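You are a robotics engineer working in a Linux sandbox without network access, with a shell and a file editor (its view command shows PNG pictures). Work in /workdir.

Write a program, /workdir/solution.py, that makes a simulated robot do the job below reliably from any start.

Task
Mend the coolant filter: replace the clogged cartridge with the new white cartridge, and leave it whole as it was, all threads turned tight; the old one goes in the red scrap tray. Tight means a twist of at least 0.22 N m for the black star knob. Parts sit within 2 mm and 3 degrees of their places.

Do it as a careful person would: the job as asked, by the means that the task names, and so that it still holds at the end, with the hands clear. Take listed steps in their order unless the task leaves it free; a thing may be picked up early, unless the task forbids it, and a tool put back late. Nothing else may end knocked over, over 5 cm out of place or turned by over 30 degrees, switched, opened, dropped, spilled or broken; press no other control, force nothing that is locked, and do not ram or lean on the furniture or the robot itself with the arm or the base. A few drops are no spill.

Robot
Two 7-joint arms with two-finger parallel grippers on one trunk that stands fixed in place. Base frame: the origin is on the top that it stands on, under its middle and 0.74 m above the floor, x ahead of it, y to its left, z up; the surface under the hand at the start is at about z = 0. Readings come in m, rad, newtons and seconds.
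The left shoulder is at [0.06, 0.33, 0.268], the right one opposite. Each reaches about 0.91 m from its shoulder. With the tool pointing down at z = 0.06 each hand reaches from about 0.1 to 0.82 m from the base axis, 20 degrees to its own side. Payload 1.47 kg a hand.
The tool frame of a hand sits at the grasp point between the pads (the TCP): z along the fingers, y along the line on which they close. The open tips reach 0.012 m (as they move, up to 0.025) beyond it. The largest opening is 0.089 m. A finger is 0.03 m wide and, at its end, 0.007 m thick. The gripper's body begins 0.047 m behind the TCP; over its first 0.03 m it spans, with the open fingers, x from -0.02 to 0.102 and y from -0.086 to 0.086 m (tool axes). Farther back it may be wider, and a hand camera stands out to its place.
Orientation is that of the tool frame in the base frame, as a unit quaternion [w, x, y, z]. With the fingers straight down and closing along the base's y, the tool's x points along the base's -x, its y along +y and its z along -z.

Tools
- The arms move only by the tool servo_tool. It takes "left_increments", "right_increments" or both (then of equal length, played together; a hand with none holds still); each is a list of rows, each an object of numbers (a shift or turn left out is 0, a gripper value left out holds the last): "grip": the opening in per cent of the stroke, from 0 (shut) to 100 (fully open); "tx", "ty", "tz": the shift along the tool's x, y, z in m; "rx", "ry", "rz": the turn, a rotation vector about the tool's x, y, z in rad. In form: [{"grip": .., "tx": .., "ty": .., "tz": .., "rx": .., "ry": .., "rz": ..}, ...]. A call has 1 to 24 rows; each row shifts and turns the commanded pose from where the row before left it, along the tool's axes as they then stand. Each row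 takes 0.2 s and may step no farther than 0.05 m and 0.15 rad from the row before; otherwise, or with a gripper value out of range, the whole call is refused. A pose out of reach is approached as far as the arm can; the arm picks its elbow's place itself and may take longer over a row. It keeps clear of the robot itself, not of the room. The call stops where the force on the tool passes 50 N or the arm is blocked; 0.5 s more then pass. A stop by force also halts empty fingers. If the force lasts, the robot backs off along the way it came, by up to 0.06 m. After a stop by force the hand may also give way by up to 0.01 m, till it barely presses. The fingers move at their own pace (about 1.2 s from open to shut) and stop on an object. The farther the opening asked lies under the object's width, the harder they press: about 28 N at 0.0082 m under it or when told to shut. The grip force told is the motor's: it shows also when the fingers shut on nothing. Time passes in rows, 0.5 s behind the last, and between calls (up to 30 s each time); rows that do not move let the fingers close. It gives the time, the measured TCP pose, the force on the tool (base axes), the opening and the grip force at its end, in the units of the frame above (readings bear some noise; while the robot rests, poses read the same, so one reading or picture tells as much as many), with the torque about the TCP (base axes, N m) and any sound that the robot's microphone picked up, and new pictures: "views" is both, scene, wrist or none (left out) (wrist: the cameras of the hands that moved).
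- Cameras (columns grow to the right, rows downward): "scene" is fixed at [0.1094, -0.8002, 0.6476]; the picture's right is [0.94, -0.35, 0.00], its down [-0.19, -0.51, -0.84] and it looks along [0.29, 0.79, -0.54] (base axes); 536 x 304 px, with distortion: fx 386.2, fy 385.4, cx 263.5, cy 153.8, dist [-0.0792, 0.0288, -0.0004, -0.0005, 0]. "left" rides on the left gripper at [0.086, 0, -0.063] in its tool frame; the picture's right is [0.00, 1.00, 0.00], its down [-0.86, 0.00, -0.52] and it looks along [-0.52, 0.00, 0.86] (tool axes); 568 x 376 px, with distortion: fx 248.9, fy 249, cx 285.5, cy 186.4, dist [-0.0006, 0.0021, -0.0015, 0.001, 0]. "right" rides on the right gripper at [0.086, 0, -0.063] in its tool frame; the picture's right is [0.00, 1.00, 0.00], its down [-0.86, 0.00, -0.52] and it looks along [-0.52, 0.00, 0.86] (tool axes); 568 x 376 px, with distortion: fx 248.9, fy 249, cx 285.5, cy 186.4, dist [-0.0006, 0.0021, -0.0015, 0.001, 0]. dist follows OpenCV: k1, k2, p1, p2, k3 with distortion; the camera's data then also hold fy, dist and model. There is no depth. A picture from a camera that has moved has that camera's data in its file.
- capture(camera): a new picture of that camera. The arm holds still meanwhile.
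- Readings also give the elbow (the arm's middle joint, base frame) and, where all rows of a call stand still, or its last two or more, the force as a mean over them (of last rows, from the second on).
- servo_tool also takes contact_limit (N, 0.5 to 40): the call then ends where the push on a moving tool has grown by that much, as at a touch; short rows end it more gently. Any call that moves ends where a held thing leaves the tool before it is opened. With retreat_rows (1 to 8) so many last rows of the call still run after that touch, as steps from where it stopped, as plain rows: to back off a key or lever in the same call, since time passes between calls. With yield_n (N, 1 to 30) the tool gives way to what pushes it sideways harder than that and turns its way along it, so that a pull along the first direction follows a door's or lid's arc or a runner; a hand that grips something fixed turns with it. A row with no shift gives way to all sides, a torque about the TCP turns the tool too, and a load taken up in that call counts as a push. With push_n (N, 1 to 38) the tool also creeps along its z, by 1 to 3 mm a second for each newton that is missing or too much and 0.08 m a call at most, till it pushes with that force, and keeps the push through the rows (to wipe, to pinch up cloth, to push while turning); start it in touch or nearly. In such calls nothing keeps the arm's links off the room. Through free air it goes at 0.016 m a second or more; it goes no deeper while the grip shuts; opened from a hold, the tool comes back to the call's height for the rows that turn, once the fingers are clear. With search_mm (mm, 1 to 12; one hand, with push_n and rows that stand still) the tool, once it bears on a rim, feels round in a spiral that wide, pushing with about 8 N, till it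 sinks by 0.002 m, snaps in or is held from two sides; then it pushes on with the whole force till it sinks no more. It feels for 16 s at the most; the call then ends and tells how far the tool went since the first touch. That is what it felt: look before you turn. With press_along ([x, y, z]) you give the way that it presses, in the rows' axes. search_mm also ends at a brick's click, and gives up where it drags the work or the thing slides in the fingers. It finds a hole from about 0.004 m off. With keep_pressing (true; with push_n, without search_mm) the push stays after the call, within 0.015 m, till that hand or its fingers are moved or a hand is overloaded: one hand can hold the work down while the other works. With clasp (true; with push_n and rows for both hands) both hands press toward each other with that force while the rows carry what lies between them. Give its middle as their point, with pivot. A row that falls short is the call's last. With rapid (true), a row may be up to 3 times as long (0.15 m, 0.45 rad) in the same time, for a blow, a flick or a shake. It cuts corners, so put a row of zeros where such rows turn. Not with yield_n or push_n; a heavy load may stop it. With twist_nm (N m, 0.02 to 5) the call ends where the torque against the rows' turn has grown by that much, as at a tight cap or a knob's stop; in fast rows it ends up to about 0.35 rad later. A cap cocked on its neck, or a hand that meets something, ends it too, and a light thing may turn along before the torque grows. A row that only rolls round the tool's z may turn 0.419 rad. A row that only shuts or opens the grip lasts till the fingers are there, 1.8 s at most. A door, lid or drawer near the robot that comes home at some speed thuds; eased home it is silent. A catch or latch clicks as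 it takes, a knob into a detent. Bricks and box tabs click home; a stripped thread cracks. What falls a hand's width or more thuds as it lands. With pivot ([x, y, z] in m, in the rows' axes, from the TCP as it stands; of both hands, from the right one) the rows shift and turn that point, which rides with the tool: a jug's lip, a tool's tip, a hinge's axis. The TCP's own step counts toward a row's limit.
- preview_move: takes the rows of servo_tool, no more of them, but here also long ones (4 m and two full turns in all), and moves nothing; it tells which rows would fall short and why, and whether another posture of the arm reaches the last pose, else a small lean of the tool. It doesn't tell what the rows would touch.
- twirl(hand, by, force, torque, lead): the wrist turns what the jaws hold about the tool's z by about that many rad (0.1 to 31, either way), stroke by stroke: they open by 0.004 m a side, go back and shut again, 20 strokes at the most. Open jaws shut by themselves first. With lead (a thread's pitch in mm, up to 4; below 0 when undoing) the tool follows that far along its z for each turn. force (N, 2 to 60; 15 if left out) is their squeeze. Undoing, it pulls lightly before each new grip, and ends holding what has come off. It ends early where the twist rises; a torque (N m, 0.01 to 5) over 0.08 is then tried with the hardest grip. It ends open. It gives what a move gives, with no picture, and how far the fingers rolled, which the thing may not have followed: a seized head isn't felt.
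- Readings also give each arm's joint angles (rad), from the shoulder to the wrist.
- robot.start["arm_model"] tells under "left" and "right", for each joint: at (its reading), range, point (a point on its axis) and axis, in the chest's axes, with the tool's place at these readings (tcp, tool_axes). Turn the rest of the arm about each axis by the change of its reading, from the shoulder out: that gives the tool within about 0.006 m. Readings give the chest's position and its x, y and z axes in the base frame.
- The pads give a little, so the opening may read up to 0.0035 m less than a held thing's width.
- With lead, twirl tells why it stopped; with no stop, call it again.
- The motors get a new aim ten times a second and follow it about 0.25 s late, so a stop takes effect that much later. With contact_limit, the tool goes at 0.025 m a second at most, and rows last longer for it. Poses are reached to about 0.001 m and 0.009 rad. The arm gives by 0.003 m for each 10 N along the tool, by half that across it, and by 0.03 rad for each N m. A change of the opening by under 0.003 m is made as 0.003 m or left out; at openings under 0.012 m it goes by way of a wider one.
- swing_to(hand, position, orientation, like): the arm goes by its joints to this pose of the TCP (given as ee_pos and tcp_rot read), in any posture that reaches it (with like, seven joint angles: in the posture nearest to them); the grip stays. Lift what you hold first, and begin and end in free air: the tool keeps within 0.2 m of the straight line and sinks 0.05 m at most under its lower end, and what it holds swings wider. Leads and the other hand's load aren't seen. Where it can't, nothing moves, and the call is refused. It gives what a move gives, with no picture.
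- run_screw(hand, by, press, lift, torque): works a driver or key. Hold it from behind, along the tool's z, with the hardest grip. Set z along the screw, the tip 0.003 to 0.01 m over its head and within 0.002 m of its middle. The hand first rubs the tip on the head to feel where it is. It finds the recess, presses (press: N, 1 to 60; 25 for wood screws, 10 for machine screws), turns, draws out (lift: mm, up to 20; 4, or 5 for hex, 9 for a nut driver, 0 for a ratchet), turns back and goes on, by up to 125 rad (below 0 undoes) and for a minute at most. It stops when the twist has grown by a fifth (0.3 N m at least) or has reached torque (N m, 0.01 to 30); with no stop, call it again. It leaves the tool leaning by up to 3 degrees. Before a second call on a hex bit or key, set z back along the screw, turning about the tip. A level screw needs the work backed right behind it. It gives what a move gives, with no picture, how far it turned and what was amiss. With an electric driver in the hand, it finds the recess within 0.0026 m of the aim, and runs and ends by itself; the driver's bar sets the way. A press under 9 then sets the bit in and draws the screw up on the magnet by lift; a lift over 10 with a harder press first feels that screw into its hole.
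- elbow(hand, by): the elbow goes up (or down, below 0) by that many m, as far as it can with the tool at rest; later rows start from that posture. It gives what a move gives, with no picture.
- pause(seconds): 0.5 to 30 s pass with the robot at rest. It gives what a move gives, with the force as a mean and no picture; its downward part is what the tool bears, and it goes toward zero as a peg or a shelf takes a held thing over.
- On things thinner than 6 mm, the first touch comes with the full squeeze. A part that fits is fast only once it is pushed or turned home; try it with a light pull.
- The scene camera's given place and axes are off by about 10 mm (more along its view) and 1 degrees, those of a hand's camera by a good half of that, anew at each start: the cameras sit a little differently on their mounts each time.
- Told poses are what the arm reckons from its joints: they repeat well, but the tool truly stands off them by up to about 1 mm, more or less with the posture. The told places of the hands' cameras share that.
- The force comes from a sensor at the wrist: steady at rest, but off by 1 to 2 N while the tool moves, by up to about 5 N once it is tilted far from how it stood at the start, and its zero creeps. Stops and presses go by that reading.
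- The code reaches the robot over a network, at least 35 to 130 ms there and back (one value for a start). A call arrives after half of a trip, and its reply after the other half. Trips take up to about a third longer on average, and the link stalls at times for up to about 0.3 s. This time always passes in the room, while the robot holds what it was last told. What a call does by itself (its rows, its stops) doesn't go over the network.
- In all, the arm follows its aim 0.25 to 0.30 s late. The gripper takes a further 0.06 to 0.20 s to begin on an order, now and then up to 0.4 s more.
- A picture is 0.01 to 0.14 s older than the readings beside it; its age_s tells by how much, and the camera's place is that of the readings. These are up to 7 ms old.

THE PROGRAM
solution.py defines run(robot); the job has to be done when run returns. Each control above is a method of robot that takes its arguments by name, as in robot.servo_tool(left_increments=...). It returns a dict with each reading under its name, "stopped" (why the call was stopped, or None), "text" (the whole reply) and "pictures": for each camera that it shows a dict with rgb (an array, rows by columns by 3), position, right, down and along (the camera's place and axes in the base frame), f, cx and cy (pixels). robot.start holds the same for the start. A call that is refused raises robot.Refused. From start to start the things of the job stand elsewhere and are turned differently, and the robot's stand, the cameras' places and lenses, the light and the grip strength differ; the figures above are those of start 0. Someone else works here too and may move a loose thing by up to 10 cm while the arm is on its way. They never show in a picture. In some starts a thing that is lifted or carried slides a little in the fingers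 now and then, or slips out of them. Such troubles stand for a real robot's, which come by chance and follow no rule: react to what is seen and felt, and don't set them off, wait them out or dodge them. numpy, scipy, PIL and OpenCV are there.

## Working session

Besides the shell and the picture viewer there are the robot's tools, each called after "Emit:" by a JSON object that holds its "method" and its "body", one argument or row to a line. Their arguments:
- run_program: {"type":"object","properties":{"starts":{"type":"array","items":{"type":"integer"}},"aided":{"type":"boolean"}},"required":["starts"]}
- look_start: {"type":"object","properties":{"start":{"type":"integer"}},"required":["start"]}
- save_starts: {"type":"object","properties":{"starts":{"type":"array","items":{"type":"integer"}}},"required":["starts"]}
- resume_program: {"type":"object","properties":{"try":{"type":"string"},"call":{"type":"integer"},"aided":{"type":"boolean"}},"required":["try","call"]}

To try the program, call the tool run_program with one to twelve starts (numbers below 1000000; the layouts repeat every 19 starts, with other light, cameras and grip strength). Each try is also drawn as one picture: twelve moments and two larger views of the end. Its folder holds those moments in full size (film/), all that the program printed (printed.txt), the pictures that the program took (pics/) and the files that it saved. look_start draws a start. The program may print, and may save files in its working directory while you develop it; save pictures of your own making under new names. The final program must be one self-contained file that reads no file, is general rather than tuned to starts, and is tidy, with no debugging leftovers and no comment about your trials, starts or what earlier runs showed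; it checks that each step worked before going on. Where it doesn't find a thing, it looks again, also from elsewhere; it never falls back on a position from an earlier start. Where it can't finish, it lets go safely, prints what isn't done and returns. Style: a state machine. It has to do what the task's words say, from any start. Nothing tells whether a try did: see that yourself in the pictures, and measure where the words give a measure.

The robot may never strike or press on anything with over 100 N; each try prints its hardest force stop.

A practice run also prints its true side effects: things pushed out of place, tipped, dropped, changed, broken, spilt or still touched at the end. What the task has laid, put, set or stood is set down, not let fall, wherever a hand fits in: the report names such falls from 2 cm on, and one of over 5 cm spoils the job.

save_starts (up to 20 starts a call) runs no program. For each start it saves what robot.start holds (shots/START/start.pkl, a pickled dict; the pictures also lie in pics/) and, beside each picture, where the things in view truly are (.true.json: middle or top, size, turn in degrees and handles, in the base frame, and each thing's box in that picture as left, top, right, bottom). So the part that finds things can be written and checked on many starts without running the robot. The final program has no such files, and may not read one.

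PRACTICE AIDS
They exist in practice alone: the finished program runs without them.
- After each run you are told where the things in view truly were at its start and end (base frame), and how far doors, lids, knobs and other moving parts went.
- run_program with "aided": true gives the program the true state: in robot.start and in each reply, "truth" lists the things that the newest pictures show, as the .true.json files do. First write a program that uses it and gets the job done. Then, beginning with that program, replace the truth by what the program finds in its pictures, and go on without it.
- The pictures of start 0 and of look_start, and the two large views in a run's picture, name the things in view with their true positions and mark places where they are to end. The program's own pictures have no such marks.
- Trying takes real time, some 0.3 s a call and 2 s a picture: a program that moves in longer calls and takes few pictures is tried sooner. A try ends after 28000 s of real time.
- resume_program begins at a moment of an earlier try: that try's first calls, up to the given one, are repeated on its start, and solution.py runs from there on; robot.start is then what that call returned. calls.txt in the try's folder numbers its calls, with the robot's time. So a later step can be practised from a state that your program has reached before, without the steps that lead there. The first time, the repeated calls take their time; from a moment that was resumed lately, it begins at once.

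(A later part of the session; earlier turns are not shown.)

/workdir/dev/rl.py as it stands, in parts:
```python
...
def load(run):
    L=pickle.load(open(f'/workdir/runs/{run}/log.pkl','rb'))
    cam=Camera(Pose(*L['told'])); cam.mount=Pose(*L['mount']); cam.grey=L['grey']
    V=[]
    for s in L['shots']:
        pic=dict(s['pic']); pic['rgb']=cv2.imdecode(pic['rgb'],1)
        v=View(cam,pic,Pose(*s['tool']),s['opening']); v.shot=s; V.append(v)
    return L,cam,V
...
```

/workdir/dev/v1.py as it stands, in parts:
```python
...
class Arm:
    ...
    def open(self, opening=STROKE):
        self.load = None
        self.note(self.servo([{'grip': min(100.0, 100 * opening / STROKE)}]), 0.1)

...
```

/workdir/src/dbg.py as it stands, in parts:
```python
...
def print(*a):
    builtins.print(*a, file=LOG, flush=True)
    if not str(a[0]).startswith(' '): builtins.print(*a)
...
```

```bash
cd /workdir; cat src/p3_job.py
```

```text
# ---------------------------------------------------------------------------- the job

HOME = np.array([0.27, -0.1, 0.38, 0.0, 0.0])
HOME_JOINTS = [0.85, -0.5, 0.0, 2.0, 0.0, 1.5, -2.3]
LEFT_PARKING = np.array([0.3, 0.55, 0.4, 1.3])
STATIONS = np.array([HOME[:3], [0.33, -0.4, 0.38], [0.27, 0.12, 0.38]])
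OUTPOSTS = np.array([[0.55, -0.5, 0.26], [0.25, -0.62, 0.26], [0.5, 0.12, 0.34], [0.62, -0.2, 0.34]])
HOVER = 0.05
SPARE = 0.026
CARRY = 0.025
CEILING = 0.44
FOUND = 0.6
PATIENCE = 10


class Job:
    """The state machine. Each state does one thing, checks it and returns the next state, or raises Setback."""

    def __init__(self, robot):
        self.robot = robot
        self.arm, self.left = Arm(robot, 'right'), Arm(robot, 'left')
        self.camera = Camera(self.arm.tool.inverse() @ picture_pose(robot.start['pictures']['right']))
        self.knob = Part('star knob', KNOB, 0.131)
        self.housing = Part('housing', HOUSING, BASE_TOP)
        self.retainer = Part('retainer', RETAINER, 0.101)
        self.old = Part('clogged cartridge', CARTRIDGE, BASE_TOP)
        self.new = Part('new cartridge', CARTRIDGE, BASE_TOP, 'lost')
        self.bench = Bench([self.knob, self.housing, self.retainer, self.old, self.new])
        self.steps = [(self.knob, 'bench'), (self.housing, 'bench'), (self.retainer, 'bench'), (self.old, 'tray'),
                      (self.new, 'rod'), (self.retainer, 'rod'), (self.housing, 'rod'), (self.knob, 'rod')]
        self.overview, self.closeups = [], []
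        self.ready = False
        self.tries = 0
        self.tried = []
        self.grip = self.hold = self.target = None

    @property
    def part(self):
        return self.steps[0][0]

    @property
    def goal(self):
        return self.steps[0][1]

    def run(self):
        state = self.prepare
        while state is not None:
            try:
                state = state()
            except (Setback, self.robot.Refused) as trouble:
                print(f'{self.part.name if self.ready else "survey"}: {trouble}')
                state = self.again(self.reset_posture if isinstance(trouble, OutOfReach) else self.recover)

    def again(self, state):
        self.tries += 1
        return state if self.tries <= PATIENCE else self.give_up

    # ------------------------------------------------------------------------ getting to know the bench

    def prepare(self):
        start = self.left.stance
        self.left.go(at_height(start, max(start[2], LEFT_PARKING[2])))
        self.left.go(np.r_[LEFT_PARKING[:3], start[YAW] + wrap(LEFT_PARKING[YAW] - start[YAW]), 0.0])
        self.go_home()
        self.arm.open()
        return self.survey

    def survey(self):
        self.overview, finds = [], []
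        self.bench.rod = self.bench.tray = None
        for station in STATIONS:
            views = []
            for roll, pitch in ((-2.3, 0.35), (-0.75, 0.35), (0.85, 0.35), (2.0, 0.0)):
                self.arm.follow(arc(self.arm.stance, stance_at(station, free_yaw(station) - roll, pitch), 0.0))
                views.append(self.look())
            self.arm.raise_elbow()
            if self.camera.grey is None:
                self.camera.balance(views)
            self.overview += views
            self.bench.chart(self.overview)
            finds += [find(replace(HOUSING, marks=[]), view, station, 0.35, self.base_at, (0,), 6) for view in views]
            ranked, self.bench.tray = agreed(HOUSING, finds, 0.05), find_tray(self.overview, HOME, 0.5)
            if ranked and ranked[0][0] > 1.0 and self.bench.tray is not None:
                self.bench.rod = ranked[0][1].p * [1, 1, 0]
                self.bench.chart(self.overview)
                return self.calibrate
        raise Setback('the filter or the tray is not in sight')

    def base_at(self, place):
        return BASE_TOP if lookup(self.bench.to_tall, place) > -0.02 else None

    def calibrate(self):
        """Looks at the knob's insert from all round, to measure both the camera's mount and the rod's place."""
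        top, self.closeups = self.bench.rod + KNOB_TOP * UP, []
        for roll, ahead, side, height in ((1.3, 0.0, 0.0, 0.11), (1.3, 0.0, 0.0, 0.04), (-0.4, 0.03, 0.05, 0.04), (-0.4, 0.03, -0.05, 0.04),
                                          (-2.0, 0.03, -0.05, 0.04), (-2.0, 0.03, 0.05, 0.04), (-2.0, 0.0, 0.0, 0.11), (-2.0, 0.0, 0.0, 0.035)):
            self.travel(self.clear_above(stance_with(top, [ahead, side, height], free_yaw(top) - roll - 0.1 * self.tries, 0.0)))
            self.closeups.append(self.look())
        rings = [(view, brass_ring(view, top)) for view in self.closeups + self.overview]
        top = self.camera.calibrate([(view, ring) for view, ring in rings if ring is not None], top)
        if top is None:
            raise Setback('the views of the knob do not agree')
        self.bench.rod = top * [1, 1, 0]
        return self.take_stock

    def take_stock(self):
        for part in self.bench.parts:
            part.pose = Pose(self.bench.rod + part.seat * UP)
        self.bench.tray = find_tray(self.overview, self.bench.tray.p, 0.2) or self.bench.tray
        self.bench.bare[:] = False
        self.bench.chart(self.overview)
        views = self.overview + self.closeups
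        score, pose = self.standing_out(self.new, [self.sightings(self.new, view, HOME, 0.45, (0,), 8) for view in views], views)
        if score > FOUND:
            self.new.place, self.new.pose = 'bench', pose
            self.bench.chart([])
        self.ready, self.tries = True, 0
        return self.locate

    # ------------------------------------------------------------------------ taking a part

    def locate(self):
        """Looks at the part from just above its grasp, until it is seen where the hand is about to take it."""
        part = self.part
        if part.place == 'lost':
            return self.search
        for _ in range(4):
            self.hover_over(part)
            before, pose = part.pose, self.spot(part, self.look())
            if pose is None:
                part.miss()
                raise Setback('it is not where it was expected')
            part.pose = pose
            if np.linalg.norm(pose.p - before.p) < 0.008 and pose.axis @ before.axis > 0.97:
                return self.grasp
        raise Setback('it does not stay in one place')

    def search(self):
        """Looks for the part from all round its last place, then on the rod, and then from farther off."""
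        part, bench = self.part, self.bench
        self.arm.open()
        views, finds = [], []
        for count, station in enumerate([part.shape.middle(part.pose) * [1, 1, 0] + 0.24 * UP, *STATIONS, *OUTPOSTS]):
            fresh = self.look_round(station)
            bench.chart(fresh)
            views += fresh
            finds += [self.strays(part, view, station, 0.3, 20) for view in fresh]
            score, pose = self.standing_out(part, finds, views)
            if score > 2 * FOUND:
                break
            if count == 0 and self.fell_onto_rod(part):
                return self.locate
        if score < FOUND:
            raise Setback('it is nowhere in sight')
        part.place, part.pose = 'bench', pose
        if self.goal == 'tray' and bench.in_tray(part.shape.middle(pose)) and part.misses(pose) > 1:
            part.place = 'tray'
            return self.advance
        return self.locate

    def grasp(self):
        part = self.part
        self.reach_round(part)
        if part.place != 'rod':
            share, pose = fit(part.shape, part.pose, [self.look()], sliding(part.shape, part.pose), shown=0.3)
            if share < 0.4 or apart(part.shape.middle(pose), part.shape.middle(part.pose)) > 0.005:
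                raise Setback('it is no longer between the fingers')
            part.pose = pose
        self.pinch(part)
        return self.unscrew if part is self.knob and part.place == 'rod' else self.lift

    def unscrew(self):
        for _ in range(7):
            stop = self.arm.twirl(by=-31, lead=-PITCH_MM)
            if stop and 'come off' in stop:
                return self.lift
            if stop:
                raise Setback(stop)
        raise Setback('it does not come off its thread')

    def lift(self):
        part, start = self.part, self.arm.stance
        on_rod = part.place == 'rod'
        part.place, self.arm.load = 'hand', self.arm.width
        if on_rod:
            part.seat_yaw = part.yaw
            self.arm.go(raised(start, ROD_TIP + MARGIN - (self.arm.tool @ self.grip).p[2]), 0.02)
        else:
            way_out = self.way_out(start)
            if way_out.any():
                self.arm.go(raised(start, 0.004))
                self.arm.go(raised(start, 0.004) + way_out, 0.01)
            self.arm.go(raised(start, CARRY) + way_out, 0.015)
        self.arm.raise_elbow()
        if self.goal == 'tray':
            return self.discard
        return self.insert if self.goal == 'rod' and self.held_square() else self.set_down

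    # ------------------------------------------------------------------------ putting it where it belongs

    def set_down(self):
        """Stands the part on a free spot, as upright as the wrist allows."""
        part = self.part
        standing, lying = self.landing_pitches()
        pitch = np.clip(standing, *PITCH_RANGE)
        if abs(pitch - standing) > 0.55:
            pitch = np.clip(lying, *PITCH_RANGE)
        self.lower(self.hover_with(part, self.bench.free_spots(3 if abs(pitch) < 0.3 else 10), pitch))
        pose = self.spot(part, self.look())
        if pose is None:
            part.place = 'lost'
            raise Setback('it is not where it was set down')
        part.pose = pose
        if self.goal == 'bench' and pose.tilt < 0.2:
            return self.advance
        return self.again(self.locate)

    def discard(self):
        part, bench = self.part, self.bench
        pitch = np.clip(min(self.landing_pitches(), key=abs), *PITCH_RANGE)
        for _ in range(4):
            stance = self.hover_with(part, [(0.0, bench.tray.p + TRAY_FLOOR * UP)], pitch, TRAY_RIM + 0.01)
            before, bench.tray = bench.tray, self.look_for_tray()
            if apart(before.p, bench.tray.p) < 0.02:
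                break
        else:
            raise Setback('the tray does not stay in one place')
        self.lower(stance)
        pose = self.spot(part, self.look())
        self.travel(self.clear_above(raised(self.arm.stance, 0.1)))
        bench.tray = self.look_for_tray()
        part.pose = pose or part.pose
        if pose is None or not bench.in_tray(part.shape.middle(pose), 0.015):
            raise Setback('it is not in the tray')
        part.place = 'tray'
        return self.advance

    def insert(self):
        """Lowers the part over the rod, and feels for the way on where it catches."""
        part, rod = self.part, self.bench.rod
        stance = self.hover_with(part, [(0.0, rod + (KNOB_TOP + MARGIN + 0.005) * UP)], 0.0, 0.0, part.seat_yaw)
        if not self.regauge() or not self.held_square():
            return self.set_down
        self.arm.go(stance_with(rod + (ROD_TIP + 0.007) * UP, self.grip.p, stance[YAW], 0.0), 0.01)
        seated = stance_with(rod + part.seat * UP, self.grip.p, stance[YAW], 0.0)
        if not self.arm.feel(raised(seated, -0.006), 3):
            raise Setback('it met nothing on the rod')
        for _ in range(1 if part is self.knob else 3):
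            if self.height_over_seat() > 0.0015:
                self.arm.feel_for_hole()
                self.regauge()
        if self.height_over_seat() > (0.013 if part is self.knob else 0.003):
            raise Setback('it does not go down the rod')
        part.place, part.pose, self.arm.load = 'rod', Pose(rod + part.seat * UP), None
        return self.tighten if part is self.knob else self.check_seat

    def check_seat(self):
        part = self.part
        self.let_go()
        pose = self.on_rod(part, self.look())
        if pose is None or pose.p[2] > part.seat + 0.0025:
            raise Setback('it does not sit in its place')
        return self.advance

    def tighten(self):
        for _ in range(5):
            if self.arm.twirl(by=31, lead=PITCH_MM, torque=TIGHT):
                break
        self.let_go()
        self.arm.raise_elbow()
        return self.check_knob

    def check_knob(self):
        """Sees that the knob is down on the housing, then takes it anew and feels that it stands up to a twist."""
        knob = self.knob
        knob.yaw = None
        self.hover_over(knob)
        pose = self.on_rod(knob, self.look())
        if pose is None or pose.p[2] > knob.seat + 0.003:
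            raise Setback('it is not down on the housing')
        knob.pose = Pose(self.bench.rod + knob.seat * UP, pose.R)
        self.reach_round(knob)
        self.pinch(knob)
        if 'rose to the torque' not in str(self.arm.twirl(by=1.0, lead=PITCH_MM, torque=PROOF)):
            return self.again(self.tighten)
        self.let_go()
        return self.advance

    def advance(self):
        self.steps.pop(0)
        self.tries, self.tried = 0, []
        return self.locate if self.steps else self.finish

    def finish(self):
        self.arm.go(at_height(self.arm.stance, HOME[2]))
        print('Done: the new cartridge is in, the knob is tight and the clogged cartridge is in the tray.')

    # ------------------------------------------------------------------------ when a step fails

    def recover(self):
        """Gets the hand into free air, and works out where the part has to be taken up again."""
        part = self.part
        if not self.ready:
            return self.prepare
        if part.place == 'hand' and self.arm.load is None:
            part.place, part.pose = 'lost', self.arm.tool @ self.grip
            if apart(part.pose.p, self.bench.rod) < 0.01:
                part.place, part.pose = 'rod', Pose(self.bench.rod + part.seat * UP)
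        elif self.target is not None:
            self.tried.append(self.target)
        if part.place == 'bench':
            part.miss()
        if part.place != 'hand' and self.hold and 0.005 < self.arm.width < self.hold.width + 0.01:
            self.arm.open(self.hold.width + SPARE)
        self.rise()
        return self.set_down if part.place == 'hand' else self.locate

    def reset_posture(self):
        state = self.recover()
        self.go_home()
        return state

    def give_up(self):
        """Sets down what the hand holds, gets clear and tells what is left to do."""
        for act in (self.put_aside, self.arm.open, self.rise):
            try:
                act()
            except (Setback, self.robot.Refused) as trouble:
                print(f'While letting go: {trouble}')
        places = {'bench': 'off the filter', 'tray': 'into the tray', 'rod': 'onto the filter'}
        print('Not done: ' + ', '.join(f'{part.name} {places[goal]}' for part, goal in self.steps) + ', knob tightened.')

    def put_aside(self):
        if self.arm.load:
            try:
                self.rise()
                self.set_down()
            finally:
                if self.arm.load:
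                    self.arm.feel(at_height(self.arm.stance, 0.0), 3)

    # ------------------------------------------------------------------------ seeing

    def look(self):
        picture = self.arm.rest(views='wrist')['pictures']['right']
        tool = Pose(self.arm.tool.p, picture_pose(picture).R @ self.camera.told.R.T)
        return View(self.camera, picture, tool, self.arm.width)

    def look_round(self, station):
        views = []
        for roll in (-2.1, 0.0, 2.1):
            stance = self.clear_above(stance_at(station, free_yaw(station) - roll, 0.35))
            if self.arm.reaches(np.vstack(self.route(stance))):
                self.travel(stance)
                views.append(self.look())
        return views

    def look_for_tray(self):
        tray = find_tray([self.look()], self.bench.tray.p, 0.25)
        if tray is None:
            self.travel(self.clear_above(at_height(self.arm.stance, HOME[2]) + [0, 0, 0, 0, 0.35]))
            tray = find_tray([self.look()], self.bench.tray.p, 0.4)
        if tray is None:
            raise Setback('the tray is not in sight')
        return tray

    def sightings(self, part, view, around, span, rests, count):
        found = find(part.shape, view, around[:3], span, self.bench.floor_for(part), rests, count)
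        if part.shape is CARTRIDGE:
            found = [(share, pose) for share, pose in found if is_clogged(view, pose) in (None, part is self.old)]
        return found

    def strays(self, part, view, around, span, count):
        """Sightings of a part that may lie anywhere and anyhow."""
        found = self.sightings(part, view, around, span, part.shape.rests, count)
        return [(share * self.bench.novelty(part.shape, pose), pose) for share, pose in found]

    def standing_out(self, part, finds, views):
        """The best find, as (score, pose). Bare bench seen in its place counts against it, and so do earlier misses there."""
        def weight(pose):
            points = pose.outer(part.shape.points)
            bare = sum(view.shows_bare(points).sum() for view in views) / max(1, sum(view.shows(points).sum() for view in views))
            return (1 - bare) * 0.9 ** part.misses(pose)

        return best_first([(0.0, None)] + [(score * weight(pose), pose) for score, pose in agreed(part.shape, finds, 0.012)[:100]])[0]

    def spot(self, part, view):
        """The part's pose in a close view, at or near its last place, or None."""
        if part.place == 'rod':
            return self.on_rod(part, view)
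        share, pose = fit(part.shape, part.pose, [view], sliding(part.shape, part.pose))
        if apart(pose.p, part.pose.p) < 0.004:
            share += 0.08
        share, pose = best_first([(share, pose)] + self.strays(part, view, part.shape.middle(part.pose), 0.15, 4))[0]
        return pose if share > FOUND else None

    def fell_onto_rod(self, part):
        self.travel(self.clear_above(stance_at(self.bench.rod + 0.2 * UP, free_yaw(self.bench.rod) + 2.0)))
        pose = self.on_rod(part, self.look())
        if pose is not None:
            part.place, part.pose = 'rod', pose
        return pose is not None

    def on_rod(self, part, view):
        """The part's pose if it is on the rod, seated or higher up, or None."""
        shape = part.shape if part.shape.star else replace(part.shape, marks=[])
        guesses = [Pose(self.bench.rod + (part.seat + up) * UP, turn(UP * spin))
                   for up in (0.0, 0.004, 0.008, 0.012) for spin in (np.arange(3) * LOBE / 3 if shape.star else [0.0])]
        shifts = [0.0002 * view.tool.R[:, 0], 0.0005 * view.tool.R[:, 1], 0.004 * UP]
        share, pose = best_first(fit(shape, guess, [view], about(guess.p, guess, shifts, [0.3 * UP])) for guess in guesses)[0]
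        return pose if share > 0.5 else None

    def regauge(self):
        """Measures anew how the part sits in the fingers, in which it may have slid. Tells whether it was seen there."""
        view, shape = self.look(), self.part.shape
        guess, axes = view.tool @ self.grip, view.tool.R.T
        if not shape.star:
            shape = replace(shape, marks=[])
        freedom = about(guess.outer(UP * self.hold.height), guess, axes * [[0.0003], [0.0007], [0.004]], axes * [[0.005], [0.02], [0.2]])
        share, pose = best_first(fit(shape, guess.nudged(np.r_[slide * axes[2], 0, 0, 0]), [view], freedom, (8, 5, 3, 2, 2), 0.3)
                                 for slide in (0.0, 0.005))[0]
        if share > 0.4:
            self.grip = view.tool.inverse() @ pose
        return share > 0.4

    def held_square(self):
        return self.hold is self.part.shape.standing and self.grip.tilt > math.pi - 0.06

    def landing_pitches(self):
        """The pitches at which the held part would stand upright and would lie level."""
        skew = 0.0 if self.held_square() else math.atan2(-self.grip.axis[0], -self.grip.axis[2])
        return -skew, math.copysign(math.pi / 2, skew) - skew

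    def height_over_seat(self):
        return (self.arm.tool @ self.grip).p[2] - self.part.seat

    # ------------------------------------------------------------------------ moving

    def body(self, opening):
        """The hand and what it holds, as spheres in the tool frame."""
        if not self.arm.load:
            return hand_spheres(opening)
        points = self.grip.outer(self.part.shape.points[::5])
        return np.vstack([hand_spheres(opening), np.c_[points, np.full(len(points), 0.002)]])

    def clear_above(self, stance):
        return at_height(stance, np.clip(self.bench.skyline(stance[None], self.body(self.arm.width), 0.0)[0], stance[2], CEILING))

    def route(self, goal):
        """Legs that lead to a stance: up, across and down. A load is carried no higher than it has to be."""
        start = self.arm.stance
        if apart(start, goal) < 0.02 and np.linalg.norm((goal - start)[YAW:]) < 0.4:
            return [line(start, goal, 0.02)]
        ways = []
        for bow in (0.0, -0.05, 0.05, -0.1, 0.1):
            path = np.vstack([start, arc(start, goal, bow)])
            least = self.bench.skyline(path, self.body(self.arm.width), CARRY - MARGIN if self.arm.load else 0.08)
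            least[[0, -1]] = np.maximum(least[[0, -1]], [start[2], goal[2]])
            rows = np.abs(np.arange(len(path)) - np.arange(len(path))[:, None])
            path[:, 2] = (least - (0.03 if self.arm.load else 0.0) * np.maximum(rows - 1, 0)).max(1)
            ways.append((-sum(stance[2] + strain(stance) / 10 for stance in path), path))
        path = best_first(ways)[0][1]
        path[:, 2] = np.minimum(path[:, 2], CEILING)
        return [line(start, path[0]), path[1:], line(path[-1], goal)]

    def travel(self, goal):
        """Follows the route, by feel where it is tight."""
        legs, body, columns = self.route(goal), self.body(self.arm.width), self.bench.columns(self.part)
        for leg in legs:
            if len(legs) == 1 or np.abs(leg[-1] - self.arm.stance).max() > 0.003:
                options = {'contact_limit': 8} if self.bench.clearance(leg, body, columns) < 0.003 else {}
                if self.arm.follow(leg, **options):
                    raise Setback('the hand met something on its way')
                if leg[-1, 2] > 0.12:
                    self.arm.raise_elbow()

    def hover(self, options, opening, height):
        """Takes the best of (cost, stance) that is clear, in reach and unlike those that failed, and goes to that height above it."""
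        body, columns = self.body(opening), self.bench.columns(self.part)
        scored, unreached, self.target = [], [], None
        for cost, stance in options:
            room = self.bench.clearance(line(raised(stance, 0.14), stance, 0.02), body, columns)
            if room > -0.03:
                scored.append((-cost - strain(stance) - 50 * max(MARGIN - room, 0) - 0.7 * likes(stance, self.tried), stance))
        for _, stance in best_first(scored):
            if len(unreached) < 25 and not likes(stance, unreached):
                if self.arm.reaches(np.vstack(self.route(raised(stance, height)) + [stance])):
                    self.target = stance
                    self.travel(raised(stance, height))
                    return stance
                unreached.append(stance)
        raise OutOfReach('there is no clear way to the place')

    def yaw_cost(self, yaw, wanted):
        return 0.0 if wanted is None else 0.15 * min(abs(wrap(yaw - wanted)), 1.5)

    def grasps(self, part):
        """The ways to take a part as it rests, as (cost, stance). They cost more the more the part must be regrasped."""
        shape, pose, hold = part.shape, part.pose, part.shape.hold(part.pose)
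        pitches = (0.0, -0.26, 0.26, PITCH_RANGE[0], 0.5, 0.8, PITCH_RANGE[1])
        if hold is shape.lying:
            yaws = math.atan2(pose.axis[1], pose.axis[0]) + np.array([0, math.pi])
        elif hold is shape.standing and shape.star:
            yaws = math.atan2(pose.R[1, 0], pose.R[0, 0]) + np.arange(10) * LOBE / 2
        else:
            yaws = (part.yaw or 0.0) + ANGLES[::3]
        if hold is shape.standing:
            pitches = pitches[:1] if part.place == 'rod' else pitches[:4]
        point = pose.outer(UP * hold.height)
        floor = pose.outer(shape.points)[:, 2].min()
        options = []
        for pitch in pitches:
            sink = 0.015 * abs(math.sin(pitch)) + 0.01 * math.cos(pitch)
            lack = max(0.0, 1 - (point[2] - floor - hold.ledge - 0.002) / sink)
            local = [-0.015 * lack * np.sign(pitch), 0, fingertip(hold.width) - 0.01 * (1 - lack)]
            for yaw in yaws:
                skew = wrap(math.atan2(pose.axis @ toward(yaw), pose.axis[2]) - pitch)
                left = 0.0 if self.goal == 'tray' else abs(skew + np.clip(-skew, *PITCH_RANGE))
                cost = left + 0.5 * lack + 0.15 * abs(pitch) + 0.4 * (hold is shape.standing and pitch != 0)
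                options.append((cost + self.yaw_cost(yaw, part.yaw), stance_with(point, local, yaw, pitch)))
        return options

    def hover_over(self, part):
        self.hold = part.shape.hold(part.pose)
        opening = min(self.hold.width + SPARE, STROKE)
        if abs(self.arm.width - opening) > 0.004:
            self.arm.open(opening)
        stance = self.hover(self.grasps(part), opening, HOVER)
        part.yaw = stance[YAW]
        return stance

    def hover_with(self, part, spots, pitch, height=CARRY, yaw=None):
        """Carries the part to above one of the (cost, place) spots. Gives the stance at which it would touch."""
        R = attitudes(np.array([0, 0, 0, 0, pitch]))
        corners = np.array([[x, 0, fingertip(self.arm.width)] for x in (-0.015, 0.015)])
        lowest = (np.vstack([self.grip.outer(part.shape.points), corners]) @ R[2]).min()
        middle = part.shape.middle(self.grip)
        options = [(cost + self.yaw_cost(option, yaw), stance_with(place + (middle @ R[2] - lowest) * UP, middle, option, pitch))
                   for cost, place in spots for option in (yaw or 0.0) + ANGLES[::3]]
        stance = self.hover(options, self.hold.width + SPARE, height)
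        part.yaw = stance[YAW]
        return stance

    def reach_round(self, part):
        if self.arm.feel(self.hover_over(part), 5, 0.005):
            raise Setback('the fingers met something on the way down')

    def pinch(self, part):
        self.arm.shut()
        if not -0.005 < self.arm.width - self.hold.width < 0.005:
            raise Setback('the fingers did not close on it as they should')
        self.grip = self.arm.tool.inverse() @ part.pose
        self.grip.p[1] -= self.grip.outer(UP * self.hold.height)[1]

    def way_out(self, start):
        """The shift that a part needs, if any, to come out from under something before it is lifted."""
        body, columns = self.body(self.arm.width), self.bench.columns()
        shifts = [np.zeros(5)] + [np.r_[0.025 * spoke, 0, 0] for spoke in CIRCLE[::5]]
        rooms = [self.bench.clearance(line(raised(start, 0.03) + shift, raised(start, 0.12) + shift, 0.015), body, columns)
                 for shift in shifts]
        return shifts[0] if rooms[0] > 0.003 else shifts[int(np.argmax(rooms))]

    def lower(self, stance):
        """Lowers the part until it rests, and lets go."""
        part = self.part
        self.arm.go(raised(stance, CARRY))
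        touched = self.arm.feel(raised(stance, -0.012), 3, 0.003)
        if not touched or self.arm.tool.p[2] > stance[2] + 0.018:
            self.bench.blocked.append(part.shape.middle(self.arm.tool @ self.grip))
            raise Setback('it did not come to rest where it should')
        pose = self.arm.tool @ self.grip
        rest = min(np.radians(part.shape.rests), key=lambda tilt: abs(tilt - pose.tilt))
        middle = part.shape.middle(pose)
        heading = math.atan2(pose.axis[1], pose.axis[0]) if rest else math.atan2(pose.R[1, 0], pose.R[0, 0])
        part.place, part.pose = 'bench', part.shape.resting(middle, self.bench.floor_for(part)(middle) or 0.0, rest, heading)
        self.let_go()

    def let_go(self):
        self.arm.open(self.hold.width + SPARE)
        self.arm.go(raised(self.arm.stance, HOVER), 0.02)

    def rise(self):
        start = self.arm.stance
        self.arm.feel(at_height(start, max(start[2], 0.25)), 10, 0.005)

    def go_home(self):
        start = self.arm.stance
        self.arm.go(at_height(start, max(start[2], HOME[2] + 0.05 * bool(self.arm.load))))
        self.arm.swing(raised(HOME, 0.05 * bool(self.arm.load)), HOME_JOINTS)


def run(robot):
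    Job(robot).run()
```

```bash
cd /workdir; cat src/dbg.py src/x_drop.py; cat /tmp/sub.py; ls dev; cat dev/rl.py; cat dev/u3.py dev/u8.py; ls runs; ls runs/* | head -50; nproc
```

```text
# ---- dev only
import pickle, builtins, traceback, time
LOG = open('full.txt', 'w')
def print(*a):
    builtins.print(*a, file=LOG, flush=True)
    if not str(a[0]).startswith(' '): builtins.print(*a)
NAMES = {'star knob': 'black star knob', 'housing': 'blue filter housing', 'retainer': 'yellow retainer', 'clogged cartridge': 'clogged cartridge', 'new cartridge': 'white cartridge'}
SHOTS = []
np.set_printoptions(precision=4, suppress=True, linewidth=200)
def mm(x): return (np.asarray(x) * 1e3).round(1).tolist()
class Dev(Job):
    def __init__(s, robot):
        super().__init__(robot); s.state = ''; s.T = {}
        for n in 'prepare survey calibrate take_stock locate search grasp unscrew lift set_down discard insert check_seat tighten check_knob finish recover reset_posture give_up'.split():
            setattr(s, n, s.traced(n, getattr(s, n)))
    def traced(s, n, f):
        def g():
            s.state = n; t0 = time.process_time()
            try: return f()
            finally: print(' %-11s %-17s t %5.0f cpu %4.1f' % (n, s.part.name if s.steps else '', s.arm.reply['t'], time.process_time() - t0), s.arm.stance.round(3), 'w', s.arm.width, 'j', np.round(s.arm.joints, 1).tolist())
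        return g
    def look(s):
        v = super().look(); truth = s.arm.reply.get('truth', [])
        s.T.update({t['name']: t for t in truth}); s.seen = [t['name'] for t in truth]
        pic = dict(v.picture); pic['rgb'] = cv2.imencode('.png', pic['rgb'])[1]
        SHOTS.append(dict(state=s.state, part=s.part.name, pic=pic, tool=(v.tool.p, v.tool.R), opening=v.opening, truth=truth, t=s.arm.reply['t'],
                          pose=None if s.part.pose is None else (s.part.pose.p, s.part.pose.R), grip=None if s.grip is None else (s.grip.p, s.grip.R)))
        return v
    def err(s, part, pose):
        t = s.T.get(NAMES[part.name])
        if pose is None: return 'NONE' + ('' if t is None else ' true %s tilt %s' % (t['centre'], t['tilt']))
        out = '%s tilt %.1f' % (part.shape.middle(pose).round(3), math.degrees(pose.tilt))
        return out if t is None else out + ' err %s true tilt %s%s' % (mm(part.shape.middle(pose) - t['centre']), t['tilt'], '' if t['name'] in s.seen else ' UNSEEN')
    def spot(s, part, view):
        p = super().spot(part, view)
        if part.place != 'rod': print('    spot #%d' % (len(SHOTS) - 1), s.err(part, p), '' if p is None else 'share %.2f' % fit(part.shape, p, [view], sliding(part.shape, p), (2, 2))[0])
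        return p
    def on_rod(s, part, view):
        p = super().on_rod(part, view); print('    on_rod #%d' % (len(SHOTS) - 1), s.err(part, p), '' if p is None else 'over seat %.1f' % ((p.p[2] - part.seat) * 1e3)); return p
    def regauge(s):
        g = s.grip; ok = super().regauge()
        print('    regauge #%d' % (len(SHOTS) - 1), ok, 'slide', mm(s.grip.p - g.p), s.err(s.part, s.arm.tool @ s.grip), 'over seat %.1f' % (s.height_over_seat() * 1e3)); return ok
    def height_over_seat(s):
        h = super().height_over_seat(); print('      gap %.1f' % (h * 1e3), 'foot off', mm(((s.arm.tool @ s.grip).p - s.bench.rod)[:2])); return h
    def look_for_tray(s):
        p = super().look_for_tray(); t = s.T.get('red scrap tray'); print('    tray #%d' % (len(SHOTS) - 1), p.p, t and t['centre']); return p
    def take_stock(s):
        r = super().take_stock(); k = s.T.get('black star knob'); t = s.T.get('red scrap tray'); s.seen = list(s.T)
        print('    rod', s.bench.rod, k and mm(s.bench.rod[:2] - k['centre'][:2]), 'mount', s.camera.told.twist_to(s.camera.mount), 'tray', s.bench.tray.p, t and t['centre'], 'new', s.new.place, s.err(s.new, s.new.pose))
        return r
    def standing_out(s, part, finds, views):
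        r = super().standing_out(part, finds, views); print('    ranked %.2f' % r[0], s.err(part, r[1])); return r
    def route(s, goal):
        s.legs = super().route(goal); return s.legs
    def travel(s, goal):
        legs = s.route(goal); body = s.body(s.arm.width); col = s.bench.columns(s.part)
        if s.arm.load or min(s.bench.clearance(l, body, col) for l in legs) < .003:
            print('      travel', 'load' if s.arm.load else 'TIGHT', [round(1e3 * s.bench.clearance(l, body, col)) for l in legs], 'z', (np.vstack(legs)[:, 2] * 100).round().astype(int).tolist())
        super().travel(goal)
    def hover(s, options, opening, height):
        st = super().hover(options, opening, height)
        print('      hover', st.round(3), 'room %.0f' % (1e3 * s.bench.clearance(line(raised(st, 0.14), st, 0.02), s.body(opening), s.bench.columns(s.part)))); return st
_reaches = Arm.reaches
def reaches(s, stances):
    picks = np.unique(np.linspace(0, len(stances) - 1, 24).round().astype(int))
    text = s.robot.preview_move(**{f'{s.side}_increments': s.rows(stances[picks])})['text']
    ok = 'every row is in reach' in text
    if not ok: print('      no reach', stances[-1].round(2), text[-200:].replace('\n', ' '))
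    return ok
Arm.reaches = reaches
_twirl = Arm.twirl
def twirl(s, **k):
    r = _twirl(s, **k); print('      twirl', s.tool.p, s.reply['fingers rolled'], r); return r
Arm.twirl = twirl
_rest = Arm.rest
def rest(s, **k):
    r = _rest(s, **k)
    if not k: print('      torque', r['right_wrist_torque'])
    return r
Arm.rest = rest
def run(robot):
    job = (Trial if 'Trial' in globals() else Dev)(robot)
    try: job.run()
    except Exception: print('CRASH', traceback.format_exc())
    finally:
        c = job.camera
        pickle.dump(dict(shots=SHOTS, told=(c.told.p, c.told.R), mount=(c.mount.p, c.mount.R), grey=c.grey, rod=job.bench.rod), open('log.pkl', 'wb'))

HAZARD = 0.014
class Trial(Dev):
    def __init__(s, robot):
        super().__init__(robot)
        rng = np.random.default_rng(int(robot.start['pictures']['right']['rgb'].astype(np.int64).sum()))
        arm = s.arm; plain = arm.follow; s.drops = 0
        def follow(stances, **options):
            if arm.load and not options and s.drops < 7 and s.tries < 4:
                hits = np.nonzero(rng.random(len(stances)) < HAZARD)[0]
                if len(hits):
                    k = hits[0]; lo = max(0, k - 18)
                    if lo: plain(stances[:lo])
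                    part = stances[lo:k + 3]; rows = arm.rows(part)
                    rows[k - lo]['grip'] = min(100.0, 100 * (arm.width + 0.008) / STROKE)
                    arm.servo(rows); arm.aim = pose_of(part[-1]); s.drops += 1
                    print('  DROP', s.part.name, s.state, stances[k].round(3))
                    load = arm.load; arm.load = None
                    arm.note(s.robot.pause(seconds=1.0), 1.0); arm.load = load
                    arm.shut()
                    print('  DROP failed: still held')
                    if len(stances) > k + 3: return plain(stances[k + 3:])
                    return False
            return plain(stances, **options)
        arm.follow = follow
def sub(f,a,b,n=1):
    f='/workdir/src/'+f
    s=open(f).read(); assert s.count(a)>=1,(f,a); open(f,'w').write(s.replace(a,b) if n==0 else s.replace(a,b,n))
V,M,J='p1_vision.py','p2_motion.py','p3_job.py'
armlib.py
c1.py
c2.py
c3.py
c4.py
c5.py
c6.py
c7.py
c8.py
c9.py
cal.pkl
data.py
dv.py
e1.py
e2.py
e3.py
e4.py
e5.py
e6.py
e7.py
e8.py
e9.py
lib0.py
main.py
main_old.py
mont.py
ov.py
rl.py
t1.py
t2.py
t3.py
u1.py
u2.py
u3.py
u4.py
u5.py
u6.py
u7.py
u8.py
u9.py
v1.py
vis.py
"""load a dev run's log as views"""
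from main import *
import pickle
from data import sheet
np.set_printoptions(precision=4,suppress=True,linewidth=170)
def load(run):
    L=pickle.load(open(f'/workdir/runs/{run}/log.pkl','rb'))
    cam=Camera(Pose(*L['told'])); cam.mount=Pose(*L['mount']); cam.grey=L['grey']
    V=[]
    for s in L['shots']:
        pic=dict(s['pic']); pic['rgb']=cv2.imdecode(pic['rgb'],1)
        v=View(cam,pic,Pose(*s['tool']),s['opening']); v.shot=s; V.append(v)
    return L,cam,V
def draw(v,items=()):
    im=v.picture['rgb'].copy()
    for shape,pose,col in items:
        for tone,pts,n in outline(shape,pose,v):
            for u in v.project(pts): cv2.circle(im,(int(round(u[0])),int(round(u[1]))),0,col,-1)
    return im
"""collect search events: finds per view, with truth"""
from rl import *
import glob,os,sys,time
NAMES = {'star knob': 'black star knob', 'housing': 'blue filter housing', 'retainer': 'yellow retainer', 'clogged cartridge': 'clogged cartridge', 'new cartridge': 'white cartridge'}
def job_for(L,cam,V):
    j=Job.__new__(Job); j.camera=cam
    j.knob = Part('star knob', KNOB, 0.131); j.housing = Part('housing', HOUSING, BASE_TOP); j.retainer = Part('retainer', RETAINER, 0.101)
    j.old = Part('clogged cartridge', CARTRIDGE, BASE_TOP); j.new = Part('new cartridge', CARTRIDGE, BASE_TOP, 'lost')
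    j.bench = Bench([j.knob, j.housing, j.retainer, j.old, j.new])
    j.overview=[v for v in V if v.shot['state']=='survey']; j.closeups=[v for v in V if v.shot['state']=='calibrate']
    j.bench.rod=L['rod']; j.bench.tray=find_tray(j.overview,HOME,.5); j.bench.chart(j.overview); j.steps=[(j.knob,'bench')]
    j.take_stock(); return j
def events(run):
    L,cam,V=load(run); j=None; i=0; T={}
    while i<len(V):
        s=V[i].shot
        if s['state']!='search':
            T.update({t['name']:t for t in s['truth']}); i+=1; continue
        k=i
        while k<len(V) and V[k].shot['state']=='search' and k-i<13: T.update({t['name']:t for t in V[k].shot['truth']}); k+=1
        if j is None: j=job_for(L,cam,V)
        part=next(p for p in j.bench.parts if p.name==s['part'])
        for p in j.bench.parts:
            t=T.get(NAMES[p.name]); p.place='rod'
            if t and apart(t['centre'],j.bench.rod)>.02: p.place='bench'; p.pose=p.shape.resting(np.array(t['centre']),0)
        part.place='lost'; part.pose=Pose(*s['pose'])
        seen=any(t['name']==NAMES[part.name] for v in V[i:k] for t in v.shot['truth'])
        yield j,part,V[i:k],T.get(NAMES[part.name]),seen,i
        i=k
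if __name__=='__main__':
    out={}
    runs=sorted(os.path.basename(r) for r in glob.glob('/workdir/runs/0[12][90]_start*') if os.path.basename(r)[:3] in('019','020'))[int(sys.argv[1])::2]
    for run in runs:
        n=collections=None; last=None
        for j,part,W,t,seen,i in events(run):
            key=(part.name,tuple(t['centre']) if t else None)
            if key==last: continue
            last=key
            t0=time.process_time()
            finds=[j.sightings(part,v,v.tool.p,.25 if n<3 else .35,part.shape.rests,8) for n,v in enumerate(W)]
            out[run,i]=[[(s,p.p,p.R) for s,p in f] for f in finds]
            print(run,i,part.name,len(W),'%.0fs'%(time.process_time()-t0),flush=True)
    pickle.dump(out,open('/tmp/finds%s.pkl'%sys.argv[1],'wb'))
from u3 import *
rows=[]
for run in ['022_start61','022_start62','022_start64','022_start65','022_start66']:
    L,cam,V=load(run); ov=[v for v in V if v.shot['state']=='survey']
    lf=next(t for v in ov for t in v.shot['truth'] if t['name']=='leaflet')
    def at(st): return [v for v in V if v.shot['state']=='search' and apart(v.tool.p,st)<.01][:3]
    ims=[]
    for extra in ([],at(STATIONS[1]),at(STATIONS[1])+at(STATIONS[2]),at(STATIONS[1])+at(STATIONS[2])+at(OUTPOSTS[0])+at(OUTPOSTS[1])):
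        b=Bench([]); b.rod=L['rod']; b.tray=find_tray(ov,HOME,.5); b.chart(ov+extra)
        im=np.full(GRID.shape,230,np.uint8); im[b.to_covered<=0]=(170,170,170); im[b.to_low<=0]=(90,160,90); im[b.to_tall<0]=(200,90,90)
        R=turn(UP*math.radians(lf['yaw'])); c=np.array([[x,y,0] for x,y in((-.21,-.0965),(.21,-.0965),(.21,.0965),(-.21,.0965))])@R.T+lf['centre']
        cv2.polylines(im,[((c[:,:2]-GRID[0,0,:2])/CELL)[:,::-1].round().astype(np.int32)],True,(0,0,255))
        im=np.ascontiguousarray(im[::-1,::-1]); cv2.putText(im,str(len(extra)),(3,180),0,.5,(0,0,0)); ims.append(np.pad(im,((2,2),(2,2),(0,0))))
    rows.append(np.hstack(ims))
cv2.imwrite('/tmp/a.png',np.vstack(rows)[...,::-1])
002_start2
003_start2
004_start2
005_start2
006_start2
007_start11
008_start4
009_start0
009_start1
009_start3
009_start4
009_start5
009_start6
010_start10
010_start11
010_start12
010_start13
010_start14
010_start15
010_start16
010_start17
010_start18
010_start7
010_start8
010_start9
011_start7
012_start7
013_start7
014_start7
015_start12
015_start7
016_start0
016_start1
016_start10
016_start5
017_start11
017_start3
018_start13
018_start18
018_start2
018_start4
019_start21
019_start22
019_start23
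019_start25
019_start26
019_start27
019_start28
019_start30
019_start31
019_start32
019_start33
019_start37
020_start30
020_start38
020_start39
020_start40
020_start41
020_start43
020_start44
020_start45
020_start47
020_start53
020_start54
020_start55
021_start100
021_start101
021_start102
021_start103
021_start104
021_start105
021_start106
021_start107
021_start108
021_start109
021_start110
021_start111
022_start57
022_start58
022_start59
022_start60
022_start61
022_start62
022_start63
022_start64
022_start65
022_start66
022_start67
022_start68
runs/002_start2:
a0.pkl
a1.pkl
a2.pkl
a3.pkl
a4.pkl
a5.pkl
a6.pkl
a7.pkl
a8.pkl
calls.txt
film
film.png
pics
printed.txt
solution.py

runs/003_start2:
a0.pkl
a1.pkl
a8.pkl
b0.pkl
b1.pkl
b2.pkl
calls.txt
film
film.png
pics
printed.txt
solution.py

runs/004_start2:
a0.pkl
a1.pkl
a2.pkl
a3.pkl
a4.pkl
a5.pkl
a6.pkl
a7.pkl
a8.pkl
b0.pkl
b1.pkl
b2.pkl
b3.pkl
b4.pkl
b5.pkl
calls.txt
film
film.png
2
```

```bash
cd /workdir; python - <<'E'
import json,glob
f=sorted(glob.glob('shots/*/pics/*scene*.true.json')+glob.glob('shots/*/*scene*.true.json'))
print(len(f),f[:3])
t=json.load(open(f[0]))
for x in (t if isinstance(t,list) else t.get('things',t)): print({k:x[k] for k in x if k!='box'})
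E
cat runs/022_start61/printed.txt | head -40
```

```text
19 ['shots/0/pics/000_scene.true.json', 'shots/1/pics/000_scene.true.json', 'shots/10/pics/000_scene.true.json']
{'name': 'white cartridge', 'centre': [0.13, -0.182, 0.032], 'size': [0.042, 0.041, 0.064], 'yaw': -103.0, 'tilt': 0, 'foot_top_z': [0.0, 0.064]}
{'name': 'blue filter housing', 'centre': [0.21, -0.05, 0.087], 'size': [0.056, 0.056, 0.089], 'yaw': -90.0, 'tilt': 0, 'foot_top_z': [0.042, 0.131]}
{'name': 'black star knob', 'centre': [0.21, -0.05, 0.143], 'size': [0.035, 0.033, 0.023], 'yaw': -90.0, 'tilt': 0, 'foot_top_z': [0.131, 0.154]}
{'name': 'scrap', 'top': [0.309, 0.129, 0.004], 'size': [0.164, 0.124], 'yaw': -104.0}
{'name': 'red scrap tray', 'centre': [0.309, 0.129, 0.018], 'size': [0.17, 0.13, 0.035], 'yaw': -104.0, 'tilt': 0, 'foot_top_z': [0.0, 0.035]}
{'name': 'leaflet', 'centre': [0.578, -0.14, 0.133], 'size': [0.42, 0.193, 0.265], 'yaw': -86.0, 'tilt': 0, 'foot_top_z': [0.0, 0.265]}
star knob: it slipped out of the fingers
star knob: it slipped out of the fingers
housing: it slipped out of the fingers
housing: the arm fell short
housing: the fingers met something on the way down
housing: the fingers met something on the way down
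housing: the fingers met something on the way down
housing: the fingers met something on the way down
housing: the fingers met something on the way down
housing: the fingers met something on the way down
new cartridge: the arm fell short
Done: the new cartridge is in, the knob is tight and the clogged cartridge is in the tray.
```

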